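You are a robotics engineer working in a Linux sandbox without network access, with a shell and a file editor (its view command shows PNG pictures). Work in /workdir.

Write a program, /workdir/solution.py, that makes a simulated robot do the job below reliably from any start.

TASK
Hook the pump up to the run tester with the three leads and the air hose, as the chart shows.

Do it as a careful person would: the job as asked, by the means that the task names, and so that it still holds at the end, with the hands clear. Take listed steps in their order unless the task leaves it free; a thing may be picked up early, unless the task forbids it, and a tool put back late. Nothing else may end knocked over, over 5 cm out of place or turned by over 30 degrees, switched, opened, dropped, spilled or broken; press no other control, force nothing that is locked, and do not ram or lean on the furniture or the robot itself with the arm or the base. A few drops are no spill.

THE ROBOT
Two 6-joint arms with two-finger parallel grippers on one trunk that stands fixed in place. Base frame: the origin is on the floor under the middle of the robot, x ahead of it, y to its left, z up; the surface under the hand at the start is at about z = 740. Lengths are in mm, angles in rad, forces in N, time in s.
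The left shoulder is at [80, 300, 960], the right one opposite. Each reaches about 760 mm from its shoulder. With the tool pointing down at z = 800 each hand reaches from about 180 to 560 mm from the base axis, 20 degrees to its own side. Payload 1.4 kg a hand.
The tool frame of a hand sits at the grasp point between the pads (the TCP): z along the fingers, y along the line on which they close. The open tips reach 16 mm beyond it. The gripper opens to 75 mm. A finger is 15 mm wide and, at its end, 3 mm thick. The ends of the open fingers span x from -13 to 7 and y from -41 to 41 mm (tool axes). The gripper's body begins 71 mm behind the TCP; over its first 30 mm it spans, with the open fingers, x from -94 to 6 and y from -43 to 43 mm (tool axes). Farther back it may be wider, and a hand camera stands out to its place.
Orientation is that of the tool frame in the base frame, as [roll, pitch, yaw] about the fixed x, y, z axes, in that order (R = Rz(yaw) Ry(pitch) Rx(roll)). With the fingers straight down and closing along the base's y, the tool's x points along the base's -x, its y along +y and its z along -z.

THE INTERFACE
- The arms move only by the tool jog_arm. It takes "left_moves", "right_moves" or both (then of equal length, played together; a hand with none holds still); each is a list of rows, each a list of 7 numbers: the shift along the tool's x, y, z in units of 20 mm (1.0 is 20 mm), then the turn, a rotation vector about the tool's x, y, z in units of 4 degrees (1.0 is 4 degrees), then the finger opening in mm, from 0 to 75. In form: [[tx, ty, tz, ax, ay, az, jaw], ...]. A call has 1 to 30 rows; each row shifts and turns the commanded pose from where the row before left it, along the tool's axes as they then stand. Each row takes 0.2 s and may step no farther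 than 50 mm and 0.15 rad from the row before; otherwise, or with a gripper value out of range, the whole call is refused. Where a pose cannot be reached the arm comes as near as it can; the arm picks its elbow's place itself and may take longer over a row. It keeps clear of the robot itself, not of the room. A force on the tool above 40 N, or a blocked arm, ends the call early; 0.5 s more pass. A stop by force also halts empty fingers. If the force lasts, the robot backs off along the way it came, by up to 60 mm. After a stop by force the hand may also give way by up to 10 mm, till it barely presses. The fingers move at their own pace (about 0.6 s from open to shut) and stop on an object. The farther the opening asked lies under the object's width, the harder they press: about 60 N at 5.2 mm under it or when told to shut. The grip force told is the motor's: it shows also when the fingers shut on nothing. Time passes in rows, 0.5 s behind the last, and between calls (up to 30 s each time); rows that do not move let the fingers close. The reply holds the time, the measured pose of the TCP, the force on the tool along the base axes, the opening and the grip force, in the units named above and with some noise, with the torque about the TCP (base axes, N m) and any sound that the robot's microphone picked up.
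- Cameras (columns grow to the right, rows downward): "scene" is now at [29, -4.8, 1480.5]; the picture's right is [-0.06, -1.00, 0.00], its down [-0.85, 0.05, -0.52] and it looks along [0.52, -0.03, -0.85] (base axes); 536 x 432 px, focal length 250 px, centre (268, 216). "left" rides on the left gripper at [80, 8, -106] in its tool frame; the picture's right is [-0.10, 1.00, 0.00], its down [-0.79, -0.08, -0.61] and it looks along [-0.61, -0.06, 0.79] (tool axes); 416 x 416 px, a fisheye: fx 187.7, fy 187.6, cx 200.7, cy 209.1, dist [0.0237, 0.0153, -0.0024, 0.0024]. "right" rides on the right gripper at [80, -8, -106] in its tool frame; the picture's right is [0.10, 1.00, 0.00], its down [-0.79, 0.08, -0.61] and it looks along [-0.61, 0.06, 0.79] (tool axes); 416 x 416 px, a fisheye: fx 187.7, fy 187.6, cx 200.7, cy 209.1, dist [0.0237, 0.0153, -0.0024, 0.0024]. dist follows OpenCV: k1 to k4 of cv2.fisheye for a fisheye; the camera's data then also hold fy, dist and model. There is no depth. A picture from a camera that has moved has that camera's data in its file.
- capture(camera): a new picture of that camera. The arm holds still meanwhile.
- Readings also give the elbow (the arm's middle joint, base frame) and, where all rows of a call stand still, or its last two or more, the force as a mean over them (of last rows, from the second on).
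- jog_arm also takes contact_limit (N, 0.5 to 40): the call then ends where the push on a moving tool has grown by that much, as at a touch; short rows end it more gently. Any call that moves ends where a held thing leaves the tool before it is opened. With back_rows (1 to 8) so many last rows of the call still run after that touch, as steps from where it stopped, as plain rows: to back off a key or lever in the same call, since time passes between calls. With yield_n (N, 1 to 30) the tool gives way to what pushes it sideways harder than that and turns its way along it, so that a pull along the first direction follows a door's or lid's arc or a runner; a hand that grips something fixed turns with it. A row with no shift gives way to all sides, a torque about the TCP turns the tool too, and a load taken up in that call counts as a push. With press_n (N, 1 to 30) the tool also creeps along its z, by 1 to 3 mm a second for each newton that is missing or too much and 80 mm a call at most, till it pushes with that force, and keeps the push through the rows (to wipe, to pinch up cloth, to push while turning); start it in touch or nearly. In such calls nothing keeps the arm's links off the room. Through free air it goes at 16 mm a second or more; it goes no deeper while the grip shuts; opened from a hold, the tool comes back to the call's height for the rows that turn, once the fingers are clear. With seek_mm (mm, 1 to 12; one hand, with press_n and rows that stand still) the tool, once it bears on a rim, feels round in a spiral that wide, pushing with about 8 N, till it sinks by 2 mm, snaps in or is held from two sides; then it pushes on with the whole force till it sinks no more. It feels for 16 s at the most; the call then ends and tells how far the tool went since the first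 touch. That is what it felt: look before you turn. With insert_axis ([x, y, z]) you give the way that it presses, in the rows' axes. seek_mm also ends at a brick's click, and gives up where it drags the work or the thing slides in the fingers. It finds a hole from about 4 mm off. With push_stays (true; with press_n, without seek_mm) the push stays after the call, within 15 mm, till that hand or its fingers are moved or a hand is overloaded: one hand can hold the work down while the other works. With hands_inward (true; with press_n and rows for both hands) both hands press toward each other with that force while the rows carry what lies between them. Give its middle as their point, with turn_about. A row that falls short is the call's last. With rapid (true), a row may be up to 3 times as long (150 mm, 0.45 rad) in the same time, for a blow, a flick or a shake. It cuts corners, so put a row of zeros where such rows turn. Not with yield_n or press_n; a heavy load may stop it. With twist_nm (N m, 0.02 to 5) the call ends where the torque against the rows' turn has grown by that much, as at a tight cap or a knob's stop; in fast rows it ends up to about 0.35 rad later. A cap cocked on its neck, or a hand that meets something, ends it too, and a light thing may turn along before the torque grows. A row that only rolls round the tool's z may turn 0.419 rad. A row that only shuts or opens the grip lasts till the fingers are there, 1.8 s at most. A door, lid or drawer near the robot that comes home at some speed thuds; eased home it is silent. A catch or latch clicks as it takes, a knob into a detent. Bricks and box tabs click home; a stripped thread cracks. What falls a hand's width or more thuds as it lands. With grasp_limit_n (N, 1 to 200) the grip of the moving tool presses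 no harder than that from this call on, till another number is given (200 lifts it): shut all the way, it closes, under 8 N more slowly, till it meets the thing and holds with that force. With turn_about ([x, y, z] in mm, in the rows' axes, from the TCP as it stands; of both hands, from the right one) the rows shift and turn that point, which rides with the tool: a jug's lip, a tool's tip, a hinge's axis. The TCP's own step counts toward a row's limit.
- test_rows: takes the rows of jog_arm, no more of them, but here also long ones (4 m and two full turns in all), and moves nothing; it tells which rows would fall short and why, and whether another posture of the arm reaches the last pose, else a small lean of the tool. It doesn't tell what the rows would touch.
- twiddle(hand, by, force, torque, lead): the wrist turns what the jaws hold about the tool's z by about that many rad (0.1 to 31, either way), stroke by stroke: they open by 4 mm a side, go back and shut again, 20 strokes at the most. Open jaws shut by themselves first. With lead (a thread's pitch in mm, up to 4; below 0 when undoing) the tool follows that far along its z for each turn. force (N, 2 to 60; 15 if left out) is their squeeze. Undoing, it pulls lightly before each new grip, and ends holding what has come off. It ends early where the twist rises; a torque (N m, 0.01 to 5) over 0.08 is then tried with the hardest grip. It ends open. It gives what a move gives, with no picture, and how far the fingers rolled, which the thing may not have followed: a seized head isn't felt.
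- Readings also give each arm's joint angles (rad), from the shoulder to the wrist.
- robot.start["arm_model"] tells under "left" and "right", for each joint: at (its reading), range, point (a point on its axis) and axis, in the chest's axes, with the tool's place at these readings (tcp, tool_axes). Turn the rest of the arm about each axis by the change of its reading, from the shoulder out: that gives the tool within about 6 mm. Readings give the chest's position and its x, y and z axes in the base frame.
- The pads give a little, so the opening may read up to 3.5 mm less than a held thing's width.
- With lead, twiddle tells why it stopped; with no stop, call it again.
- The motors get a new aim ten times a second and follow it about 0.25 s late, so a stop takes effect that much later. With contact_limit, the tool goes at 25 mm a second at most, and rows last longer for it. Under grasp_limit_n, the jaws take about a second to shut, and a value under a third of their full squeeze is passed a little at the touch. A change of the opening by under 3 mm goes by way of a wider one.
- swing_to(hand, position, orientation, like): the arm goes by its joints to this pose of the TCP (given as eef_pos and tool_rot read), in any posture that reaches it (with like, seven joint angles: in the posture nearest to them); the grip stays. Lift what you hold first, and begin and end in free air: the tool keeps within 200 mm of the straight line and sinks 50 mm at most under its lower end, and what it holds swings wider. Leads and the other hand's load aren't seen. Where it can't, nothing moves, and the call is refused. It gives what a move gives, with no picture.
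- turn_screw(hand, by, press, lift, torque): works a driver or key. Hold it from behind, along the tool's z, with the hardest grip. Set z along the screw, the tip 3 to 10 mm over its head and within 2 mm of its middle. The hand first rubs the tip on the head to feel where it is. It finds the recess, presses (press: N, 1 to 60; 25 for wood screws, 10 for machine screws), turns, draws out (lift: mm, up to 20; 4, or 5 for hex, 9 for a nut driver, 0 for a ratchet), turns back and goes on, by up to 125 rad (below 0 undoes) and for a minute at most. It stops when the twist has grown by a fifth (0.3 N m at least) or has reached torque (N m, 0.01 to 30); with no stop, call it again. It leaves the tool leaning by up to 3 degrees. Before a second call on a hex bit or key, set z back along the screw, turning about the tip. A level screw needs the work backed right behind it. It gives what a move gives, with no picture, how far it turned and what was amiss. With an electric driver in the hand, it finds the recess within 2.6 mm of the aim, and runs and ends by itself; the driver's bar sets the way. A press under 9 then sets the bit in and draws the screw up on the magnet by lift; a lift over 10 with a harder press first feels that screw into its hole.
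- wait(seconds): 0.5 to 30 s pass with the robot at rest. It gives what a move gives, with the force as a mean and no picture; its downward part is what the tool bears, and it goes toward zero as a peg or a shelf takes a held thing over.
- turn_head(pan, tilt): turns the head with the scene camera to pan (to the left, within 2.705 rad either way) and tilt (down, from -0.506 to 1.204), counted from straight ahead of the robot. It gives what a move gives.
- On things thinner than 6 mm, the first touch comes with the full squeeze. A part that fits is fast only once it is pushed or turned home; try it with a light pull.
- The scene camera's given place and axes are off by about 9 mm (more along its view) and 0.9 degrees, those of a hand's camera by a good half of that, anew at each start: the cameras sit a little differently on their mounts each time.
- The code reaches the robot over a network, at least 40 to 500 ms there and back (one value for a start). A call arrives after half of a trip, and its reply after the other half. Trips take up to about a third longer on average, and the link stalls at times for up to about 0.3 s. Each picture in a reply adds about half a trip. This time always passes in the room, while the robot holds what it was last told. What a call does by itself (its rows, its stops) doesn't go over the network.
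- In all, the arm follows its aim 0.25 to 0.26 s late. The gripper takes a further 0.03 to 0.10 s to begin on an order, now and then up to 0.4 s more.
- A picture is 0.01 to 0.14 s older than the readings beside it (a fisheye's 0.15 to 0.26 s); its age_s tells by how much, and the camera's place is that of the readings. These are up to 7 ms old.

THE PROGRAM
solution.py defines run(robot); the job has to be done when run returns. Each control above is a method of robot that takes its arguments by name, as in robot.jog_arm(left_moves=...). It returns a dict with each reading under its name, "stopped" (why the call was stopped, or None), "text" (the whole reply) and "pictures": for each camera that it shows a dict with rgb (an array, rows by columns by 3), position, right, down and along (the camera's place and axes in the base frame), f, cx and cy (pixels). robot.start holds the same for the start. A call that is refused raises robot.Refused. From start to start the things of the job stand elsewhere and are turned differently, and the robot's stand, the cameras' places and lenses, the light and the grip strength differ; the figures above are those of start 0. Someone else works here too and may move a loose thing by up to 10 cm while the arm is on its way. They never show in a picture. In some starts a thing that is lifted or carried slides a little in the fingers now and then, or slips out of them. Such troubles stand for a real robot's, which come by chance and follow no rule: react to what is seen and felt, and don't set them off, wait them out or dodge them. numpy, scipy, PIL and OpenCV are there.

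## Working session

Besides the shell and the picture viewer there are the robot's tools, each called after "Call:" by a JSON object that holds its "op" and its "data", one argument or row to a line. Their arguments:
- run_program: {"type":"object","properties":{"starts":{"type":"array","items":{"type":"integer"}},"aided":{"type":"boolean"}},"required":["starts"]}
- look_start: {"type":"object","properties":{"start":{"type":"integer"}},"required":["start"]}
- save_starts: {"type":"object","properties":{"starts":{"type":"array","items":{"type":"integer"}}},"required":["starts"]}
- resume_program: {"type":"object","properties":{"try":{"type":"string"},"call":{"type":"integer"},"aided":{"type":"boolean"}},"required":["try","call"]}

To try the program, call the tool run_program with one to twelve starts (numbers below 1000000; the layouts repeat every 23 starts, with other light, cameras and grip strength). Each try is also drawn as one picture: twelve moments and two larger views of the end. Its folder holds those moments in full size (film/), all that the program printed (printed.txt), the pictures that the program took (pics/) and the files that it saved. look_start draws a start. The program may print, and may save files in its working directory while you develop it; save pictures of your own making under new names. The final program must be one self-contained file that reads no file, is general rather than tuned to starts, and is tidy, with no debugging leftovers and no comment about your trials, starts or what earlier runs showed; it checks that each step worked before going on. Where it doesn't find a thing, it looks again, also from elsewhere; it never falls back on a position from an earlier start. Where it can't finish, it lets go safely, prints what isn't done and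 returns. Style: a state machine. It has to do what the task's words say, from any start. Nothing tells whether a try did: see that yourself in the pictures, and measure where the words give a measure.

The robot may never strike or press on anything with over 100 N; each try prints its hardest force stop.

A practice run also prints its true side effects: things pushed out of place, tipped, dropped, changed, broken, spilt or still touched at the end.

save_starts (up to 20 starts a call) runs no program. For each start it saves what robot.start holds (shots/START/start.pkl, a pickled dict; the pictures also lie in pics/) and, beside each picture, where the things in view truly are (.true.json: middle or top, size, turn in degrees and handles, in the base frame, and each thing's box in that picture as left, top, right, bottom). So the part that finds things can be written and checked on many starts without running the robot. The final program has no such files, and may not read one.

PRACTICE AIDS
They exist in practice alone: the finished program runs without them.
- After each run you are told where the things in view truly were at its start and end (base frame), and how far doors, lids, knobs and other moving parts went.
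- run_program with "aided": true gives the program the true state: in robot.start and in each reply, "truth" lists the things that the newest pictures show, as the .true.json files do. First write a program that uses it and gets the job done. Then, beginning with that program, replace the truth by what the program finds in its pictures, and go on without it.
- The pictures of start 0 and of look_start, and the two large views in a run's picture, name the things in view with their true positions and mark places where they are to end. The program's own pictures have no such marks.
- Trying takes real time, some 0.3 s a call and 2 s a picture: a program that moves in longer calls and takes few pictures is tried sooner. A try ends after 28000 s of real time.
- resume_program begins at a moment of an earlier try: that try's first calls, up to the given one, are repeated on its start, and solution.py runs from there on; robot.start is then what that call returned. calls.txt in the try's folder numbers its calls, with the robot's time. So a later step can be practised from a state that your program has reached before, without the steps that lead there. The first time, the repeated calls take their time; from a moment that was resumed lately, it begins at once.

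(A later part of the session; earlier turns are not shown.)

```bash
cd /workdir && cat src/g_job.py
```

```text
# ------------------------------------------------------------------ the job

class Job:
    """The state machine.  Each state is a method that returns the next one."""
    TABLE_AREA = (130, -700), (720, 700)
    MOST_SETBACKS = 9
    MOST_MOVES = 60

    def __init__(self, robot):
        self.robot = robot
        self.panels = make_panels()
        self.arms = [Arm(robot, name, panel) for name, panel in zip(('left', 'right'), self.panels)]
        self.leads = make_leads()
        self.scene_fix = np.eye(4)
        self.scene = self.planner = self.lead = self.aim = self.plan = self.socket = None
        self.moves = 0

    def run(self):
        state = self.find_panels
        while state:
            try:
                state = state()
            except (Setback, self.robot.Refused) as trouble:
                print(f'{state.__name__}: {trouble}')
                state = self.recover if self.planner and state != self.recover else self.give_up

    # what the states share

    def label(self, lead, arm):
        return lead.labels[self.arms.index(arm)]

    def solids(self):
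        plugs = [(arm.panel.socket(self.label(lead, arm)), [(-38, 0, -8, 8, -8, 8)])
                 for lead in self.leads for arm in lead.plugged]
        return [ROBOT, *((panel.pose, panel.solids) for panel in self.panels if panel.pose is not None), *plugs]

    def park(self, *arms):
        for arm in arms or self.arms:
            if distance(arm.pose, arm.parking) > 40:
                arm.travel(arm.parking, self.solids(), 30, 45)

    def look_over(self):
        view = View(self.robot.capture(camera='scene')['pictures']['scene'])
        view.pose = self.scene_fix @ view.pose
        return view

    def go_to_any(self, arm, poses, costs, margin=25):
        """Go to the cheapest of these poses that the arm reaches in the clear."""
        poses = np.array(poses)
        angles, room = arm.solve(poses)
        able = np.flatnonzero((room > 0.08) & (np.minimum(*arm.lowest(poses, arm.jaw)) > TABLE + 30))
        able = able[arm.clearance(angles[able], arm.jaw, self.solids()) > margin]
        if not len(able):
            return False
        costs = np.array(costs, float) + 6 * np.abs(angles - arm.angles).max(1)
        arm.travel(poses[able[costs[able].argmin()]], self.solids(), margin)
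        return True

    def face_panel(self, arm, yaw, lean, roll, slope, margin):
        """Bring the camera as near to the panel as the hand allows, from one direction."""
        panel, ranges = arm.panel, range(160, 340, 15)
        axes = turn(z=heading(panel.pose) + yaw) @ hand(lean, roll)
        eyes = [panel.pose @ shift(*panel.middle) @ turn(z=yaw) @ turn(y=slope) @ shift(-back) for back in ranges]
        poses = [shift(*eye[:3, 3] - carry(axes, EYE)) @ axes for eye in eyes]
        return self.go_to_any(arm, poses, ranges, margin)

    def look_down(self, arm, place, heights):
        """The table about a place, as the hand's camera sees it from above."""
        ways = list(product(range(-150, 181, 30), (0, 12), heights, (10, 45, 90, 140)))
        poses = [shift(*place, TABLE) @ turn(z=yaw) @ shift(*[-back, 0, height] - carry(hand(lean), EYE)) @ hand(lean)
                 for yaw, lean, height, back in ways if back < 0.6 * height]
        costs = [0.15 * height + 60 * back / height + 150 * self.hidden(carry(pose, EYE), place)
                 for pose, (_, _, height, back) in zip(poses, (way for way in ways if way[3] < 0.6 * way[2]))]
        if not self.go_to_any(arm, poses, costs, 18):
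            raise Setback('no view of the plug')
        reach = 300 if heights[0] < 200 else 380
        ground = Ground(arm.look(), np.subtract(place, reach), np.add(place, reach), self.leads, self.solids()[1:])
        arm.balance = ground.balance
        return ground

    def hidden(self, eye, place):
        """Whether a panel's housing stands in the line of sight."""
        sight = np.linspace(eye, [*place, TABLE + 7], 12)[:-2]
        return any(((local > box[:, 0] - 8) & (local < box[:, 1] + 8)).all(1).any() for panel in self.panels
                   for local in [carry(inv(panel.pose), sight)] for box in np.reshape(panel.solids, (-1, 3, 2)))

    def sight_panel(self, arm, search):
        """Measure the panel with the hand's camera and refit the arm; tells whether it was seen."""
        panel, view = arm.panel, arm.look()
        guess = panel.pose
        if search:
            about = shift(*panel.middle)
            guess = panel.search(view, [guess @ about @ shift(x) @ turn(x=roll) @ inv(about)
                                        for x in range(-30, 31, 15) for roll in (-5, 0, 5)], 60, 45)[1]
        found, match = panel.align(view, guess, (2, 1, 0.5))
        if match > 0.85:
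            arm.sightings.append((view.angles, view.reading, inv(view.pose) @ found))
            arm.calibrate()
        return match > 0.85

    # the states

    def find_panels(self):
        for arm in self.arms:
            arm.move(shift(-90, 0, max(0, 930 - arm.pose[2, 3])) @ arm.pose @ turn(y=-10), 35)
            self.park(arm)
        pan, tilt = self.robot.start['head pan, tilt']
        for aside, down in ((0, 0), (0.3, -0.1), (-0.3, -0.1), (0, -0.25)):
            if aside or down:
                self.robot.turn_head(pan=pan + aside, tilt=tilt + down)
            view = self.look_over()
            found = [panel.search(view, [shift(x, 0, TABLE + panel.height) for x in range(340, 720, 5)], 600, 0)
                     for panel in self.panels]
            if min(score for score, _ in found) > 0.6:
                for panel, (_, pose) in zip(self.panels, found):
                    panel.pose = pose
                self.scene = Ground(view, *self.TABLE_AREA, self.leads, self.solids()[1:])
                return self.calibrate
        raise Setback('the pump and the tester are not both in sight')

    def calibrate(self):
        first_seen = [panel.pose[:2, 3] for panel in self.panels]
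        for arm in self.arms:
            self.calibrate_camera(arm)
            arm.jaw = 75.0
            for direction in ((0, 47, 0, 25), (30, 50, 20, 22), (-25, 42, 20, 32), (-30, 50, -20, 22),
                              (25, 42, -20, 32), (0, 66, 0, 10), (0, 30, 0, 42)):
                unsure = len(arm.sightings) < 2
                if self.face_panel(arm, *direction, 50 if unsure else 25):
                    self.sight_panel(arm, unsure)
            if len(arm.sightings) < 3:
                raise Setback(f'the {arm.name} hand does not see its panel')
            self.park(arm)
        self.scene_fix = shift(*np.mean([panel.pose[:2, 3] for panel in self.panels], 0) - np.mean(first_seen, 0))
        self.planner = Planner(self.arms, self.solids())
        return self.survey

    def calibrate_camera(self, arm):
        """Find the camera's seat from how the fingertips show against bare mat."""
        places = [(x, arm.side * y) for x in range(260, 420, 30) for y in range(0, 460, 30)]
        space = self.scene.space()
        for _ in range(4):
            patches = np.array([[(x + 25, y + aside) for aside in (-50, 0, 50)] for x, y in places], float)
            costs = -np.minimum(self.scene.at(space, patches).min(1), 70)
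            arm.jaw = 70.0
            self.go_to_any(arm, [shift(*place, TABLE + 65) @ hand() for place in places], costs, 45)
            arm.tips = []
            for opening in (70, 45, 22):
                arm.grip(opening)
                arm.sight_tips()
            arm.calibrate()
            if (np.linalg.norm(arm.tip_errors(arm.mount), axis=1) < 1.1).sum() >= 5:
                return
            places = [place for place in places if np.linalg.norm(place - arm.pose[:2, 3]) > 50]

    def survey(self):
        """Look over the table and settle which plug to take next."""
        self.park()
        self.plan = None
        self.moves += 1
        left = [lead for lead in self.leads if len(lead.plugged) < 2]
        hopeful = [lead for lead in left if lead.setbacks < self.MOST_SETBACKS]
        if not left:
            return self.verify
        if not hopeful or self.moves > self.MOST_MOVES:
            return self.give_up
        self.scene = Ground(self.look_over(), *self.TABLE_AREA, self.leads, self.solids()[1:])
        plugs = {lead: [pose for score, pose in self.scene.plugs(lead)[:2 - len(lead.plugged)] if score > 0.6]
                 for lead in hopeful}
        if self.lead not in hopeful or self.lead.setbacks % 3 == 2:
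            self.lead = min(hopeful, key=lambda lead: self.delay(lead, plugs[lead]))
        if not plugs[self.lead]:
            return self.search
        self.aim_at(self.nearest_first(plugs[self.lead]), self.scene)
        return self.inspect

    def aim_at(self, plugs, ground):
        """Settle the plug to look at closely, and the arm that looks."""
        plan = self.planner.choose(self.lead, plugs, self.arms, ground, self.scene, self.solids())
        self.aim = (plan.plug, plan.arm) if plan else (plugs[0], self.arms[int(plugs[0][1, 3] < 0)])

    def nearest_first(self, plugs):
        """A plug that lies close against a panel goes first, while no cable hangs over it."""
        tight = [plug for plug in plugs if self.gap(plug) < 45]
        return tight[:1] or plugs

    def gap(self, plug):
        """The distance of a plug's middle from the pump or the tester."""
        return min(np.linalg.norm(np.clip(local, box[:, 0], box[:, 1]) - local) for panel in self.panels
                   for local in [(inv(panel.pose) @ plug @ shift(-12))[:3, 3]]
                   for box in np.reshape(panel.solids, (-1, 3, 2)))

    def delay(self, lead, plugs):
        """Leads near the panels go first; those that are hemmed in or gave trouble go later."""
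        return (min((self.gap(plug) for plug in plugs), default=400) + 120 * lead.setbacks - 100 * len(lead.plugged)
                + sum(150 * self.scene.crowding(plug, lead.radius + 1, 2 * lead.radius + 12) for plug in plugs))

    def search(self):
        """Look for the lead's plugs with the hands' cameras, from several places."""
        for arm in self.arms:
            for x, y in ((380, 60), (430, 300), (400, 520)):
                ground = self.look_down(arm, (x, y * arm.side), (240, 280, 320))
                plugs = [pose for score, pose in ground.plugs(self.lead)[:2] if score > 0.55]
                if plugs:
                    self.aim_at(plugs, ground)
                    return self.inspect
            self.park(arm)
        raise Setback(f'no plug of the {self.lead.name} is in sight')

    def inspect(self):
        """Measure the plug from close by and plan the grasp anew."""
        plug, arm = self.aim
        for _ in range(4):
            self.park(self.arms[arm is self.arms[0]])
            middle = plug @ shift(-12)
            ground = self.look_down(arm, middle[:2, 3], (155, 190, 230, 280))
            found = [pose for score, pose in ground.plugs(self.lead) if score > 0.6 and distance(pose, plug) < 150]
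            if not found:
                raise Setback(f'the plug of the {self.lead.name} is gone')
            plug = min(found, key=lambda pose: distance(pose @ shift(-12), middle))
            if distance(plug @ shift(-12), middle) > 35:
                continue
            plan = self.planner.choose(self.lead, [plug], self.arms, ground, self.scene, self.solids())
            if not plan:
                raise Setback(f'no way to grasp the {self.lead.name}')
            own = plan if plan.arm is arm else self.planner.choose(self.lead, [plug], [arm], ground, self.scene,
                                                                    self.solids())
            if own and own.cost < plan.cost + 25:
                self.plan = own
                return self.pick
            arm = plan.arm
        raise Setback(f'the plug of the {self.lead.name} does not hold still')

    def pick(self):
        plan, arm = self.plan, self.plan.arm
        goal = plan.handle @ plan.grasp
        arm.jaw = plan.opening
        arm.travel(shift(z=45) @ goal, self.solids())
        arm.move(shift(z=17) @ goal)
        arm.settle(shift(z=15) @ goal, 1.0, 2)
        arm.touch_down(goal)
        touch = arm.angles, arm.reading, arm.opening
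        height = arm.pose[2, 3] - goal[2, 3]
        if height > 7:
            raise Setback('the fingers came down on something')
        arm.grip(0)
        if not max(1.0, 2 * plan.radius - 4) < arm.opening < 2 * plan.radius + 0.3:
            raise Setback(f'the fingers shut to {arm.opening} mm')
        held = inv(plan.handle) @ arm.pose
        if plan.kind == 'plug':
            grasp = grasp_for(plan.radius, 0, np.degrees(np.arctan2(held[0, 2], -held[2, 2])))
            plan.grasp = shift(held[0, 3] - grasp[0, 3]) @ grasp
        arm.holding = True
        if abs(height) < 5 and plan.kind != 'pull':
            arm.touches.append(touch)
        arm.move(shift(z=50) @ arm.pose)
        return self.present if plan.kind == 'plug' else self.lay_down

    def lay_down(self):
        plan, arm = self.plan, self.plan.arm
        goal = plan.target @ plan.grasp
        arm.travel(plan.target @ shift(-25, 0, 45) @ plan.grasp, self.solids(), step=22)
        arm.move(shift(z=9) @ goal)
        arm.touch_down(goal)
        arm.let_go(plan.opening, shift(z=50))
        if plan.kind == 'move' and distance(plan.plug, plan.target) < 120:
            self.planner.failures.append((plan.kind, plan.plug))
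        return self.survey

    def present(self):
        """Hold the plug before its socket, and measure both."""
        plan, arm, panel = self.plan, self.plan.arm, self.plan.arm.panel
        label = self.label(self.lead, arm)
        arm.travel(panel.socket(label) @ shift(-PIN - 35, 0, 35) @ plan.grasp, self.solids(), step=22)
        arm.move(panel.socket(label) @ shift(-PIN - 11) @ plan.grasp)
        view = arm.look()
        found, match = panel.align(view, panel.pose, (1.5, 0.5), 30)
        self.socket = found @ shift(y=-panel.sockets[label])
        self.socket[:3, 3] += arm.fit[12] / 100 * (self.socket - view.pose)[:3, 3]
        self.socket[:3, :3] = panel.pose[:3, :3]
        if match < 0.7 or distance(self.socket, panel.socket(label)) > 9:
            self.socket = panel.socket(label)
        self.rise = top_edge(view, arm.balance, self.lead, view.pose @ inv(view.in_tool @ arm.mount) @ inv(plan.grasp))
        return self.insert

    def insert(self):
        """Feel the pin into the socket, then push till it clicks."""
        arm, grasp, socket = self.plan.arm, self.plan.grasp, self.socket
        inward = socket[:3, 0]

        def depth():
            return (inv(socket) @ arm.pose @ inv(grasp))[0, 3] + PIN

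        for across, up in ((0, 0), (0, 2.5), (0, -2.5), (2.5, 0), (-2.5, 0), (0, 5), (0, -5)):
            arm.settle(socket @ shift(-PIN - 4, across, up) @ grasp, 0.6, 4)
            start, pushed, clicked = depth(), 0, False
            for stroke in (21, 12, 12, 10):
                arm.slide(shift(*inward * stroke) @ arm.pose, 3.5)
                pushed += stroke
                clicked = 'snap' in arm.reply['text'] or 'click' in arm.reply['text']
                if clicked or arm.reply['stopped'] or depth() < 4:
                    break
            spring = 0 if arm.reply['stopped'] else pushed - (depth() - start)
            if clicked:
                arm.move(shift(*-inward * spring) @ arm.pose, 6)
                return self.release
            arm.move(shift(*-inward * (spring + depth() + 8)) @ arm.pose, 6)
        raise Setback('the plug does not go home')

    def release(self):
        arm = self.plan.arm
        arm.let_go(2 * self.lead.radius + 6, shift(*self.socket[:3, :3] @ [-14, 0, 50]))
        self.lead.plugged.add(arm)
        arm.calibrate()
        return self.survey

    def recover(self):
        """After a setback: put down what is held, get the hands clear and count the trouble."""
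        plan = self.plan
        self.lead.setbacks += 1
        if plan:
            self.planner.failures.append((plan.kind, plan.plug))
        for arm in self.arms:
            if arm.holding and arm.opening > 2:
                spots = self.planner.spots(self.lead, self.scene, plan.plug, [arm])
                best = np.argsort(spots)[:150]
                targets = shift(z=plan.radius) @ SPOTS[best]
                plan.target = targets[(spots[best] + strain(arm, targets @ plan.grasp, 20, self.solids(), 15)).argmin()]
                arm.slide(shift(-20, 0, 30) @ arm.pose)
                self.lay_down()
            elif distance(arm.pose, arm.parking) > 40:
                arm.let_go(max(arm.opening + 6, 16), shift(-10, 0, 45))
        return self.survey

    def verify(self):
        """See that each plug still sits in its socket."""
        for arm in self.arms:
            arm.jaw = 75.0
            if self.face_panel(arm, 0, 30, 0, 42, 25):
                view = arm.look()
                along, across = np.mgrid[-22:-5:2, -3:4:1.5]
                body = np.stack([along, across, 0 * along], -1)
                for lead in self.leads:
                    rgb = view.sample(view.rgb, carry(arm.panel.socket(self.label(lead, arm)), body))
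                    if lead.tint(hues_of(rgb * arm.balance)).mean() < 0.3:
                        print(f'verify: the {lead.name} is not in {self.label(lead, arm)}')
                        lead.plugged.discard(arm)
            self.park(arm)
        if any(len(lead.plugged) < 2 for lead in self.leads):
            return self.survey
        print('All eight plugs are home.')
        return None

    def give_up(self):
        for arm in self.arms:
            try:
                if arm.holding:
                    arm.touch_down(shift(z=TABLE + 16 - arm.pose[2, 3]) @ arm.pose)
                    arm.let_go(30, shift(z=50))
                self.park(arm)
            except (Setback, self.robot.Refused) as trouble:
                print(f'The {arm.name} hand stays where it is: {trouble}')
        for lead, arm in product(self.leads, self.arms):
            if arm not in lead.plugged:
                print(f'Not done: the {lead.name} is not in {self.label(lead, arm)}.')
```

```bash
cd /workdir && cat dev/trace_job.py dev/mk.sh dev/build.py dev/brief.py dev/lib.py; cat solution.py
```

```text
"dev wrapper: runs core.Job with logging"
from harness import *
import core, copy
from core import *
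def slim(v):
    w=copy.copy(v); w.rgb=v.rgb.astype('u1'); w.free=v.free.astype('u1'); return w
class Enough(BaseException): pass
def main(robot,limit=2500,patch=None):
    sys.stdout=open('out.txt','w',buffering=1); spy=Spy(robot); log=[]; t0=time.time(); job=Job(spy); cur=['']
    if patch: patch(job,spy)
    def pl(p): return f"{p.kind} {p.arm.name} cost {p.cost:.0f} plug {pstr(p.plug)} open {p.opening} lean {np.degrees(np.arcsin(p.grasp[0,2])):.0f} gx {p.grasp[0,3]:.1f} -> {pstr(p.target) if p.target is not None else ''}" if p else 'None'
    def wrap(cls,name,after=None,state=False):
        f=getattr(cls,name)
        def g(s,*a,**k):
            if state and name=='survey' and spy.t>limit: raise Enough()
            if state: cur[0]=name; print(f'== {name} #{spy.n} t={spy.t:.0f} real={time.time()-t0:.0f}',s.lead.name if s.lead else '')
            try: r=f(s,*a,**k)
            except Exception as e:
                if state and not isinstance(e,Setback): traceback.print_exc(file=sys.stdout)
                raise
            if after: after(s,r,*a)
            return r
        g.__name__=name; setattr(cls,name,g)
    def keep(v,who):
        log.append(dict(tag=cur[0],view=slim(v),who=who,n=spy.n,truth=spy.truth,lead=job.lead and job.lead.name,plan=job.plan and {k:x for k,x in vars(job.plan).items() if k!='arm'},
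             panels=[p.pose for p in job.panels],arms=[dict(mount=a.mount,bias=a.bias,fit=a.fit,pose=a.pose,balance=a.balance,opening=a.opening) for a in job.arms],plugged=[[a.name for a in l.plugged] for l in job.leads]))
    wrap(Arm,'look',lambda s,r:keep(r,s.name)); wrap(Job,'look_over',lambda s,r:keep(r,'scene'))
    for n in ('find_panels','search','lay_down','release','recover','verify','give_up','insert'): wrap(Job,n,None,True)
    wrap(Job,'calibrate',lambda s,r:[print(' ',a.name,len(a.sightings),a.fit,pstr(a.panel.pose),np.abs(a.tip_errors(a.mount)).max(1)) for a in s.arms],True)
    wrap(Job,'survey',lambda s,r:s.aim and print('  aim',s.lead.name,pstr(s.aim[0]),s.aim[1].name),True); wrap(Job,'inspect',lambda s,r:print('  plan',pl(s.plan)),True)
    wrap(Job,'pick',lambda s,r:print('  opening',s.plan.arm.opening,'grasp',pstr(s.plan.grasp)),True)
    wrap(Job,'present',lambda s,r:print('  socket',pstr(s.socket),'d',(s.socket-s.plan.arm.panel.socket(s.label(s.lead,s.plan.arm)))[:3,3],'rise',s.rise),True)
    wrap(Panel,'align',lambda s,r,*a:cur[0]=='present' and print('  match %.2f'%r[1]))
    wrap(Arm,'touch_down',lambda s,r,goal:print('  touch',(s.pose-goal)[:3,3],rotvec(inv(goal)@s.pose)))
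    def slid(s,r,*a):
        if cur[0]=='insert': print('   #%d'%spy.n,pstr(inv(job.socket)@s.pose@inv(job.plan.grasp)),s.force,s.opening)
    wrap(Arm,'slide',slid)
    try: job.run()
    except Enough: print('time cap')
    except Exception: traceback.print_exc(file=sys.stdout)
    finally:
        msg=f"real {time.time()-t0:.0f} calls {spy.n} pics {spy.npic} plugged {[len(l.plugged) for l in job.leads]} setbacks {[l.setbacks for l in job.leads]} moves {job.moves}"
        print(msg); pickle.dump(log,open('log.pkl','wb')); sys.stdout.close(); sys.stdout=sys.__stdout__; print(msg)
#!/bin/bash
cd /workdir; python3 dev/build.py
cat > solution.py <<'F'
import sys; sys.path.insert(0,'/workdir/dev')
import trace_job
def run(robot): trace_job.main(robot)
F
echo "# $(md5sum dev/core.py)" >> solution.py
import glob
def build(extra=''):
    return ''.join(open(f).read() for f in sorted(glob.glob('/workdir/src/*.py')))
if __name__=='__main__':
    open('/workdir/dev/core.py','w').write(build())
import sys,re
for run in sys.argv[1:]:
    print('#####',run); out=''
    for l in open(f'/workdir/runs/{run}/out.txt'):
        l=l.rstrip(); f=lambda s:re.sub(r'\[(-?\d+)\.\d (-?\d+)\.\d \d+\.\d \| (-?\d+)\.\d [-\d. ]+\]',r'(\1,\2,\3)',s)
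        if l.startswith('== survey'): out+='\n'+l.split()[2]+' '+l.split()[3]
        elif l.startswith('  aim'): out+=' '+f(l[6:]).replace(' lead','').replace('air ','').replace('left','L').replace('right','R')
        elif l.startswith('  plan'): out+=' > '+re.sub(r' open [\d.]+| gx [-\d.]+| plug(?= \()| -> $','',f(l[7:]+' ')).replace('left','L').replace('right','R').replace('cost ','c').replace('lean ','l').rstrip('-> ')
        elif l.startswith('  opening'): out+=' o'+l.split()[1]
        elif l.startswith('== release'): out+=' OK'
        elif l.startswith('== search'): out+=' SEARCH'
        elif l.startswith('  held'): out+=l[1:]
        elif l.startswith('   <'):
            for k in ('thud','pop','blocked','leant','left the tool','above 40','snap','fell short'):
                if k in l: out+=f' <{k}>'
        elif not l.startswith((' ','==')): out+=' !! '+l[:90]
    print(out)
import numpy as np, pickle, os, sys, cv2
from kin import *
def T(yaw,tilt,roll=0): return tool(np.radians(yaw),np.radians(tilt),np.radians(roll))
def pose(r,h): return np.array(r[h+'_eef_pos']),Rot.from_euler('xyz',r[h+'_tool_rot']).as_matrix()
class Bot:
    def __init__(s,robot):
        s.robot=robot; s.r=robot.start; s.log=[]
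        s.cmd={h:pose(s.r,h) for h in ['left','right']}; s.jaw={h:s.r[h+'_opening'] for h in s.cmd}
        s.jaw={h:min(75,v) for h,v in s.jaw.items()}
    def rows(s,h,p,R,jaw,step=30,n=None):
        p0,R0=s.cmd[h]; p=np.array(p,float)
        w=logR(R0.T@R)
        if n is None: n=int(max(np.linalg.norm(p-p0)/step,np.linalg.norm(w)/0.12))+1
        rows=[]
        for i in range(n):
            Ri=R0@rv(w*i/n)
            rows.append([float(x) for x in [*(Ri.T@(p-p0)/n/20),*(w/n/np.radians(4)),jaw]])
        return rows
    def go(s,h,p=None,R=None,jaw=None,step=30,n=None,say=True,**kw):
        if p is None: p=s.cmd[h][0]
        if R is None: R=s.cmd[h][1]
        if jaw is not None: s.jaw[h]=jaw
        p=np.array(p,float)
        r=s.robot.jog_arm(**{h+'_moves':s.rows(h,p,R,s.jaw[h],step,n)},**kw)
        s.r=r; s.cmd[h]=(p,R)
        pm,Rm=pose(r,h)
        if say: print(h,'t',r['t'],'p',pm,'err',np.round(pm-p,1),np.round(np.degrees(logR(Rm@R.T)),2),r['stopped'],'F',r[h+'_force'],'jaw',r[h+'_opening'],r[h+'_grasp_force'],[l for l in r['text'].split('\n') if 'sound' in l or 'click' in l or 'heard' in l])
        if r['stopped']: s.cmd[h]=(pm,Rm)
        return r
    def cap(s,c,tag=''):
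        r=s.robot.capture(camera=c)
        e=dict(cam=c,pic=r['pictures'][c],truth=r.get('truth'),r={k:v for k,v in s.r.items() if k not in('pictures','truth')},tag=tag,cmd=dict(s.cmd))
        s.log.append(e); return e
    def save(s): pickle.dump(s.log,open('log.pkl','wb'))
def ortho(pic,z,x0=150,x1=750,y0=-550,y1=650,res=2.):
    X,Y=np.meshgrid(np.arange(x1,x0,-res),np.arange(y1,y0,-res),indexing='ij')
    P=np.stack([X,Y,np.full_like(X,z)],-1)
    uv=project(pic,P)
    return cv2.remap(pic['rgb'],uv[...,0].astype('f4'),uv[...,1].astype('f4'),cv2.INTER_CUBIC),X,Y
def camR(pic):
    u,_,vt=np.linalg.svd(np.array([pic['right'],pic['down'],pic['along']]).T); return u@vt
def proj_c(pic,c):
    if 'dist' not in pic: return np.stack([pic['cx']+pic['f']*c[...,0]/c[...,2],pic['cy']+pic['f']*c[...,1]/c[...,2]],-1)
    r=np.hypot(c[...,0],c[...,1])+1e-9; t=np.arctan2(r,c[...,2]); k=pic['dist']; t2=t*t
    d=t*(1+t2*(k[0]+t2*(k[1]+t2*(k[2]+t2*k[3]))))/r
    return np.stack([pic['cx']+pic['f']*d*c[...,0],pic['cy']+pic['fy']*d*c[...,1]],-1)
def project(pic,P): return proj_c(pic,(np.asarray(P)-pic['position'])@camR(pic))
def ray_c(pic,uv):
    uv=np.asarray(uv,float)
    x=(uv[...,0]-pic['cx'])/pic['f']; y=(uv[...,1]-pic['cy'])/pic.get('fy',pic['f'])
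    if 'dist' not in pic:
        d=np.stack([x,y,np.ones_like(x)],-1); return d/np.linalg.norm(d,axis=-1,keepdims=True)
    r=np.hypot(x,y)+1e-9; t=r.copy(); k=pic['dist']
    for _ in range(8):
        t2=t*t; t=r/(1+t2*(k[0]+t2*(k[1]+t2*(k[2]+t2*k[3]))))
    return np.stack([np.sin(t)*x/r,np.sin(t)*y/r,np.cos(t)],-1)
def ray(pic,uv): return ray_c(pic,uv)@camR(pic).T
PUMP={0:(587,72),1:(587,272),2:(587,122),3:(587,122),4:(537,122),5:(587,222),6:(537,172),7:(587,222),8:(537,172),9:(537,222),10:(587,172),11:(587,222),12:(587,222),13:(587,272),14:(587,272),15:(587,222),16:(537,222),17:(537,172),18:(587,72),19:(587,122),20:(537,172),21:(587,272),22:(587,122)}
def startno(): return int(os.getcwd().split('start')[-1].split('_')[0])
HULL=np.array([[6,0,16],[-8,0,16],[6,45,-65],[6,-45,-65],[-94,45,-71],[-94,-45,-71],[-94,45,-101],[-94,-45,-101],[95,0,-100],[80,20,-106],[80,-20,-106],[-100,0,-200],[10,0,-200]],float)
import sys; sys.path.insert(0,'/workdir/dev')
import exp_obs
def run(robot): exp_obs.main(robot)
```

```bash
cd /workdir && cat dev/harness.py dev/held.py dev/t21.py dev/t24.py dev/t25.py; cat src/z_run.py; cut -c1-150 src/y_faces.py | head -8; ls runs; ls shots | head -40; nproc; free -g
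```

```text
import os; os.environ['OPENBLAS_NUM_THREADS']='1'
import sys,pickle,warnings,time,traceback; warnings.simplefilter('ignore')
import numpy as np
np.set_printoptions(suppress=True,linewidth=220,precision=1)
def pstr(T):
    from scipy.spatial.transform import Rotation
    return f"[{T[0,3]:.1f} {T[1,3]:.1f} {T[2,3]:.1f} | {' '.join('%.1f'%a for a in Rotation.from_matrix(T[:3,:3]).as_euler('ZYX',degrees=True))}]"
class Spy:
    def __init__(s,robot):
        s.robot=robot; s.start=robot.start; s.Refused=robot.Refused; s.log=[]; s.n=0; s.truth={}; s.eat(robot.start); s.npic=0; s.t=0
    def eat(s,r):
        if r.get('truth'): s.truth=r['truth']
    def __getattr__(s,k):
        f=getattr(s.robot,k)
        def g(**kw):
            r=f(**kw); s.n+=1; s.eat(r); s.t=r.get('t',s.t)
            if k=='capture': s.npic+=1
            extra=[l for l in r['text'].split('\n') if not l.startswith(('t:','left_','right_','chest','head','left joints allow','right joints allow','stops so far'))]
            if k!='capture' and (r['stopped'] or extra): print('   <',s.n,k,{a:b for a,b in kw.items() if 'moves' not in a},extra)
            return r
        return g
def tri(spy,name):
    return [t for t in spy.truth if t['name']==name]
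import sys; sys.path.insert(0,'/workdir/dev')
from show import *
def samples(runs):
    for run in runs:
        for e in load(run):
            if e['tag']!='present': continue
            a=e['arms'][e['who']=='right']; P=a['pose']@inv(e['plan']['grasp']); c=(P@shift(-12))[:3,3]
            T=[t for t in e['truth'] if 'plug' in t['name'] and e['lead'].split()[0].replace('air','hose') in t['name']]
            t=min(T,key=lambda t:np.linalg.norm(np.array(t['centre'])-c)) if T else None
            v=e['view']; v.rgb=v.rgb.astype('f4'); v.free=v.free.astype('f4')
            lead=[l for l in make_leads() if l.name==e['lead']][0]
            plug=v.pose@inv(v.in_tool@a['mount'])@inv(e['plan']['grasp'])
            yield dict(run=run,e=e,view=v,lead=lead,plug=plug,t=t,arm=a)
OLD=('011_start0','011_start1','011_start4','016_start0','016_start1','016_start3','016_start6')
if __name__=='__main__':
    S=list(samples(OLD)); pickle.dump(S,open('/workdir/dev/held.pkl','wb'))
    S.sort(key=lambda s:s['t']['tilt']); ims=[];labs=[]
    for s in S:
        z,y=np.mgrid[16:-20:-0.2,16:-16:-0.2]
        im=s['view'].sample(s['view'].rgb,carry(s['plug'],np.stack([0*z-24,y,z],-1)),cv2.INTER_CUBIC)*s['arm']['balance']
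        im=(255*(np.clip(im,0,255)/255)**0.6).astype('u1')[...,::-1].copy()
        for k in range(0,360,20): cv2.circle(im,(int(80+32.5*np.cos(np.radians(k))),int(80+32.5*np.sin(np.radians(k)))),0,(255,255,255),1)
        ims.append(im); labs.append(f"{s['t']['tilt']} {s['run'][-1]}/{s['e']['n']}")
    mont(ims,9,'/workdir/v/a.png',1,labs)
from held import *
S=pickle.load(open('/workdir/dev/held.pkl','rb')); S.sort(key=lambda s:s['t']['tilt'])
def fit(view,balance,lead,plug,sig=0.7,knee=40,pw=0.004):
    z,y=np.mgrid[20:-20:-0.25,15:-15:-0.25]
    rgb=np.maximum(view.sample(view.rgb,carry(plug,np.stack([0*z-12,y,z],-1)),cv2.INTER_CUBIC),0)*balance
    colour=np.add(lead.hue,MAT_HUE)
    share=((rgb[...,[0,2]]-rgb[...,1:2])@colour/(colour@colour)/(rgb.mean(-1)+knee)).astype('f4')
    ref=np.percentile(share[np.hypot(y,z)<6],30); share=np.clip(share/max(ref,0.1),0,1).astype('f4')
    eye=(inv(plug)@view.pose)[:3,3]; z,y=z[24:-24,12:-12],y[24:-24,12:-12]
    along=np.arange(0,30.); radii=np.interp(along,*lead.outline); R=[]
    for pitch,back in product(np.arange(-4,23,2),(-6,0,6)):
        pose=shift(back-12)@turn(y=pitch)@shift(12)
        c=carry(pose,np.outer(along,[-1,0,0])); sc=(-12-eye[0])/(c[:,0]-eye[0]); c=eye+(c-eye)*sc[:,None]
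        inside=(radii*sc-np.hypot(y[...,None]-c[:,1],z[...,None]-c[:,2])).max(-1)
        k=inside*np.exp(-inside**2/2/sig**2); k=np.where(k>0,k/k[k>0].sum(),-k/k[k<0].sum()).astype('f4')
        _,score,_,(col,row)=cv2.minMaxLoc(cv2.matchTemplate(share,k,cv2.TM_CCORR))
        R.append((score-pw*abs(pitch)/2-0.001*abs(back),pitch,back,3-col/4,6-row/4,inside,(col,row)))
    return max(R,key=lambda r:r[0]),R,share
if __name__=='__main__':
  ims=[];labs=[]
  for s in S:
    b,R,share=fit(s['view'],s['arm']['balance'],s['lead'],s['plug'],pw=0)
    e=s['e']; P=e['panels'][e['who']=='right']; dz=s['t']['centre'][2]-802-((s['plug']@shift(-12))[2,3]-P[2,3]-1.3)
    prof=[max(r[0] for r in R if r[1]==p) for p in range(-4,23,2)]
    print(s['run'][-8:],e['n'],e['lead'][:4],'true',90-s['t']['tilt'],'dz %.1f'%dz,'| %.2f'%b[0],b[1:5],' '.join('%2.0f'%(100*(b[0]-p)) for p in prof))
    im=cv2.cvtColor((share*200).astype('u1'),cv2.COLOR_GRAY2BGR); m=np.abs(b[5])<0.13; c,r=b[6]; im[r:r+m.shape[0],c:c+m.shape[1]][m]=(0,0,255); ims.append(im); labs.append(f"{90-s['t']['tilt']}:{b[1]}")
  mont(ims,9,'/workdir/v/a.png',1.25,labs)
import sys; sys.path.insert(0,'/workdir/dev')
from show import *
L=load('011_start0'); leads=make_leads(); P=make_panels()
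for n,c in ((135,(559,223)),(349,(481,48)),(648,(451,-62))):
    e=[e for e in L if e['n']==n][0]; v=e['view']; v.rgb=v.rgb.astype('f4'); v.free=v.free.astype('f4')
    lead=[l for l in leads if l.name==e['lead']][0]
    for sol in ([(p,q.solids) for p,q in zip(e['panels'],P)],[]):
        g=Ground(v,np.subtract(c,300),np.add(c,300),leads,sol); print(n,'open',g.open[300,300],[(round(s,2),pstr(p)) for s,p in g.plugs(lead)])
L=load('011_start4'); e=[e for e in L if e['n']>51 and e['plan']][0]
class R: start=pickle.load(open('/workdir/shots/4/start.pkl','rb'))
a=Arm(R,'left',P[0]); d=e['arms'][0]; a.bias=d['bias']
e0=[x for x in L if x['tag']=='inspect'][0]
goal=shift(374,104,746.5)@turn(z=-112)@grasp_for(6.5,24,47)
for h in (45,15,0):
    q,room=a.solve([shift(z=h)@goal]); T,pts,ax=a.chain.links(q+a.bias); print(h,q,room,pts[0,2:].round(),a.clearance(q,24,[(e['panels'][0],P[0].solids)]),a.clearance(q,24,[ROBOT]))
print(ax[0].round(2),e['panels'][0][:3,3])
import sys; sys.path.insert(0,'/workdir/dev')
from show import *
import glob
np.set_printoptions(precision=2)
L,model,chest=pickle.load(open('/workdir/runs/012_start1/k.pkl','rb'))
ch=Chain(model['right'],np.array(chest))
D=np.array([(e['pose']-ch.forward(e['q']))[:3,3] for e in L if e['name']=='right']); print('drift mean',D.mean(0),'sd',D.std(0))
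ims=[];labs=[]
for s in (2,5,7,13,19,0,18,22):
    st=pickle.load(open(f'/workdir/shots/{s}/start.pkl','rb'))
    import json
    f=glob.glob(f'/workdir/shots/{s}/pics/*scene.true.json')[0]; T=json.load(open(f)); T=T if isinstance(T,list) else [v for v in T.values() if isinstance(v,list)][0]
    from lib import PUMP
    px,py=PUMP[s]
    print(s,(px,py),[(t['name'][:4],[round(a) for a in t['centre'][:2]],t['yaw']) for t in T if 'plug' in t['name'] and t['centre'][0]>px-130])
    v=View(st['pictures']['scene']); x,y=np.mgrid[780:200:-2,560:-560:-2.]
    ims.append(np.clip(v.sample(v.rgb,np.stack([x,y,0*x+745],-1),cv2.INTER_CUBIC)*1.3,0,255).astype('u1')[...,::-1]); labs.append(s)
mont(ims,2,'/workdir/v/a.png',1.15,labs)


def run(robot):
    Job(robot).run()


# --------------------------------------------- the two front panels, 1 px a mm

PUMP_FACE = """
/9j/4AAQSkZJRgABAQAAAQABAAD/2wBDAAYEBQYFBAYGBQYHBwYIChAKCgkJChQODwwQFxQYGBcUFhYaHSUfGhsjHBYWICwgIyYnKSopGR8tMC0oMCUo
KSj/2wBDAQcHBwoIChMKChMoGhYaKCgoKCgoKCgoKCgoKCgoKCgoKCgoKCgoKCgoKCgoKCgoKCgoKCgoKCgoKCgoKCgoKCj/wAARCAAwAH8DASIAAhEB
AxEB/8QAHAAAAQUBAQEAAAAAAAAAAAAABQABAgMGBAcI/8QAMxAAAQMEAQMCBQMBCQAAAAAAAQIDBAAFBhESEyExB1EUFkFhkxVVcSIXMjVSY4GhscH/
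003_start0
004_start1
004_start10
004_start11
004_start12
004_start2
004_start3
004_start4
004_start5
004_start6
004_start7
004_start8
004_start9
005_start0
006_start0
007_start0
007_start13
007_start17
007_start3
007_start7
007_start9
008_start1
009_start1
010_start1
011_start0
011_start1
011_start4
012_start1
012_start3
012_start6
013_start0
014_start0
015_start1
016_start0
016_start1
016_start3
016_start6
0
1
10
11
12
13
14
15
16
17
18
19
2
20
21
22
3
4
5
6
7
8
9
2
               total        used        free      shared  buff/cache   available
Mem:               3           0           3           0           0           3
Swap:              0           0           0
```

```bash
cd /workdir && cat dev/exp_obs.py dev/exp_ins.py dev/show.py; ls runs/016*/ | head -30; head -c 5000 $(ls -d runs/016*|head -1)/out.txt
```

```text
from harness import *
import trace_job, core
from core import *
K=np.array([80,80,80,10,10,10.])
def patch(job,spy):
    def insert(self):
        arm,grasp,socket=self.plan.arm,self.plan.grasp,self.socket
        obs=self.arms[arm is self.arms[0]]
        def plug(): return inv(socket)@arm.pose@inv(grasp)
        solids0=self.solids
        hb=(arm.pose,[(-94,6,-46,46,-105,-60),(-10,10,-20,20,-60,16),(66,92,-24,24,-122,-104),(-50,45,-42,42,-330,-105)])
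        self.solids=lambda:[*solids0(),hb]
        obs.jaw=75.; poses=[];costs=[]
        for yaw,slope,back in product((90,75,60),(12,20,30),range(190,320,15)):
            y=-obs.side*yaw; axes=turn(z=y)@hand(53-slope+3)
            eye=socket@shift(-25)@turn(z=y)@turn(y=slope)@shift(-back)
            poses.append(shift(*eye[:3,3]-carry(axes,EYE))@axes); costs.append(back+(90-yaw)*1.0+abs(slope-18)*2)
        try: ok=self.go_to_any(obs,poses,costs,18)
        except Setback as e: ok=False; print('  obs',e)
        print('  observer',ok,pstr(obs.pose))
        def show(tag,pic=True):
            tr=''
            if ok and pic:
                obs.look(); P=(arm.pose@inv(grasp)@shift(-12))[:3,3]
                c=[t for t in spy.truth if 'plug' in t['name']]
                if c:
                    t=min(c,key=lambda t:np.linalg.norm(np.array(t['middle'])-P)); tr=(np.array(t['middle'])-P,t.get('turn'),[v for k,v in t.items() if 'turn' in k])
            print(f'   {tag:8} #{spy.n}',pstr(plug()),arm.force,arm.opening,tr)
        aim=[None]
        def press(goal,F,pic=True):
            q=arm.solve([socket@goal@grasp])[0][0]
            _,pts,ax=arm.chain.links(q+arm.bias); tip=(socket@goal@shift(PIN/2))[:3,3]
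            new=q+np.cross(ax[0],tip-pts[0])@(socket[:3,0]*F)/1000/K
            W=arm.sweep([aim[0],new],4)
            if len(W)>27: W=np.linspace(aim[0],new,28)[1:]
            P=arm.chain.forward(np.vstack([aim[0],W])); st=inv(P[:-1])@P[1:]
            arm.jog(np.column_stack([st[:,:3,3]/20,rotvec(st)/4,np.zeros(len(st))]).tolist()+arm.still(2)); aim[0]=arm.angles if arm.reply['stopped'] else new
            snap='snap' in arm.reply['text']
            show(f'{goal[0,3]:.0f} {F}N',pic)
            return snap
        try:
            show('start')
            arm.settle(socket@shift(-PIN-4,0,1.5)@grasp,0.8,3); show('settled',False)
            aim[0]=arm.angles; x,y,z=plug()[:3,3]
            snap=press(shift(-PIN+7,y,z),0)
            for F in (2,5,8,11,14):
                x,y,z=plug()[:3,3]
                snap=press(shift(min(x+2,4),y,z),F,F in (5,11,14))
                if snap or arm.reply['stopped'] or abs(plug()[2,3])>9: break
            snap=press(shift(*plug()[:3,3]),0) or snap
            if not snap:
                press(shift(-PIN-2,*plug()[1:3,3]),-3,False); press(shift(-PIN-10,*plug()[1:3,3]),0,False)
        finally:
            self.park(obs); self.solids=solids0
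        if snap: return self.release
        raise Setback('no snap')
    Job.insert=insert
def main(robot): trace_job.main(robot,520,patch)
from restore import *
K=np.array([80,80,80,10,10,10.])
def main(robot):
    spy=Spy(robot); job,e=restore(robot,spy,['011_start0','011_start1','011_start4'])
    arm=job.arms[e['who']=='right']; arm.jaw=0.; grasp=e['plan']['grasp']; panel=arm.panel; label=job.label(job.lead,arm)
    view=e['view']; view.rgb=view.rgb.astype('f4'); view.free=view.free.astype('f4')
    found,match=panel.align(view,panel.pose,(1.5,0.5),30)
    socket=found@shift(y=-panel.sockets[label]); socket[:3,3]+=arm.fit[12]/100*(socket-view.pose)[:3,3]; socket[:3,:3]=panel.pose[:3,:3]
    def plug(): return inv(socket)@arm.pose@inv(grasp)
    def show(tag): print(f'{tag:8}',pstr(plug()),arm.force,arm.opening)
    aim=[None]
    def press(goal,F):
        q=arm.solve([socket@goal@grasp])[0][0]
        _,pts,ax=arm.chain.links(q+arm.bias); tip=(socket@goal@shift(PIN/2))[:3,3]
        new=q+np.cross(ax[0],tip-pts[0])@(socket[:3,0]*F)/1000/K
        P=arm.chain.forward(np.vstack([aim[0],arm.sweep([aim[0],new],4)])); st=inv(P[:-1])@P[1:]
        arm.jog(np.column_stack([st[:,:3,3]/20,rotvec(st)/4,np.zeros(len(st))]).tolist()+arm.still(2)); aim[0]=new
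        show(f'{goal[0,3]:.0f} {F}N')
        return 'snap' in arm.reply['text']
    show('start')
    arm.settle(socket@shift(-PIN-4,0,2)@grasp,0.8,3); show('settled')
    aim[0]=arm.angles
    press(shift(-PIN+5,0,2),0)
    for F in (3,6,9,12,15,18,21,24):
        p=plug(); x,y,z=p[:3,3]
        if press(shift(min(x+3,6),y,z),F) or arm.reply['stopped']: break
    press(shift(*plug()[:3,3]),0)
import sys; sys.path.insert(0,'/workdir/dev')
from harness import *
from core import *
from mont import mont
def load(run): return pickle.load(open(f'/workdir/runs/{run}/log.pkl','rb'))
def img(v,crop=None):
    im=np.clip(v.rgb,0,255).astype('u1')[...,::-1]
    if v.fisheye is None: return im
    if crop: im=im[crop[0]:crop[1],crop[2]:crop[3]]
    return im[::-1,::-1]
def U(e,crop=None): return img(e['view'],crop)
def outcome(run):
    "per present: number of slides and whether snapped"
    R=[]
    for blk in open(f'/workdir/runs/{run}/out.txt').read().split('== ')[1:]:
        if blk.startswith('present'): rise=blk.split('rise ')[1].split()[0] if 'rise ' in blk else '?'; R.append([rise,'?'])
        if blk.startswith('insert'): R[-1][1]=('ok' if 'snap' in blk else 'NO')+str(blk.count('\n   #'))
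    return R
runs/016_start0/:
calls.txt
film
film.png
log.pkl
out.txt
pics
printed.txt
solution.py

runs/016_start1/:
calls.txt
film
film.png
log.pkl
out.txt
pics
printed.txt
solution.py

runs/016_start3/:
calls.txt
film
film.png
log.pkl
out.txt
pics
printed.txt
solution.py

== find_panels #0 t=0 real=0 
== calibrate #5 t=8 real=14 
  left 6 [-0.4 -0.   0.1  1.2 -0.2 -0.1  0.7 -8.5  9.8 -0.8 -0.   0.1  2.2] [527.1 123.0 801.4 | -0.2 0.0 0.0] [0.1 0.3 0.2 0.1 0.3 0.3]
  right 7 [ 0.2 -0.   0.2  3.2  0.1  0.8 -3.5 -0.8  4.8 -0.2  0.3 -0.1  1.4] [515.7 -166.8 801.8 | -0.1 0.0 0.0] [0.3 0.3 0.1 0.2 0.1 0.7]
== survey #47 t=84 real=127 
  aim purple lead [594.9 259.5 746.5 | -57.0 0.0 0.0] left
== inspect #48 t=84 real=131 purple lead
  plan plug left cost -5 plug [607.0 258.6 746.5 | -62.0 0.0 0.0] open 24.0 lean 47 gx -23.7 -> 
== pick #50 t=92 real=140 purple lead
   < 56 jog_arm {'contact_limit': 7} ["stopped in row 7 (left hand): the force on the tool changed by as much as was asked; the commanded pose now lies on the row's line, as far along as the tool got"]
  touch [ 0.1 -0.5  1.8] [ 0.1 -0.1 -0.2]
  opening 10.7 grasp [-22.6 0.0 9.5 | 180.0 47.4 180.0]
== present #58 t=109 real=160 purple lead
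  match 0.97
  socket [525.3 67.9 803.1 | -0.2 0.0 0.0] d [-1.7  0.9  1.7] rise -3.75
== insert #62 t=119 real=190 purple lead
  observer True [433.9 -42.2 836.0 | -120.2 43.6 179.9]
Traceback (most recent call last):
  File "/workdir/dev/trace_job.py", line 17, in g
    try: r=f(s,*a,**k)
           ~^^^^^^^^^^
  File "/workdir/dev/exp_obs.py", line 42, in insert
    show('start')
    ~~~~^^^^^^^^^
  File "/workdir/dev/exp_obs.py", line 27, in show
    t=min(c,key=lambda t:np.linalg.norm(np.array(t['middle'])-P)); tr=(np.array(t['middle'])-P,t.get('turn'),[v for k,v in t.items() if 'turn' in k])
  File "/workdir/dev/exp_obs.py", line 27, in <lambda>
    t=min(c,key=lambda t:np.linalg.norm(np.array(t['middle'])-P)); tr=(np.array(t['middle'])-P,t.get('turn'),[v for k,v in t.items() if 'turn' in k])
                                                 ~^^^^^^^^^^
KeyError: 'middle'
Traceback (most recent call last):
  File "/workdir/dev/trace_job.py", line 38, in main
    try: job.run()
         ~~~~~~~^^
  File "/workdir/dev/core.py", line 801, in run
    state = state()
  File "/workdir/dev/trace_job.py", line 17, in g
    try: r=f(s,*a,**k)
           ~^^^^^^^^^^
  File "/workdir/dev/exp_obs.py", line 42, in insert
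    show('start')
    ~~~~^^^^^^^^^
  File "/workdir/dev/exp_obs.py", line 27, in show
    t=min(c,key=lambda t:np.linalg.norm(np.array(t['middle'])-P)); tr=(np.array(t['middle'])-P,t.get('turn'),[v for k,v in t.items() if 'turn' in k])
  File "/workdir/dev/exp_obs.py", line 27, in <lambda>
    t=min(c,key=lambda t:np.linalg.norm(np.array(t['middle'])-P)); tr=(np.array(t['middle'])-P,t.get('turn'),[v for k,v in t.items() if 'turn' in k])
                                                 ~^^^^^^^^^^
KeyError: 'middle'
real 216 calls 66 pics 24 plugged [0, 0, 0, 0] setbacks [0, 0, 0, 0] moves 1
```

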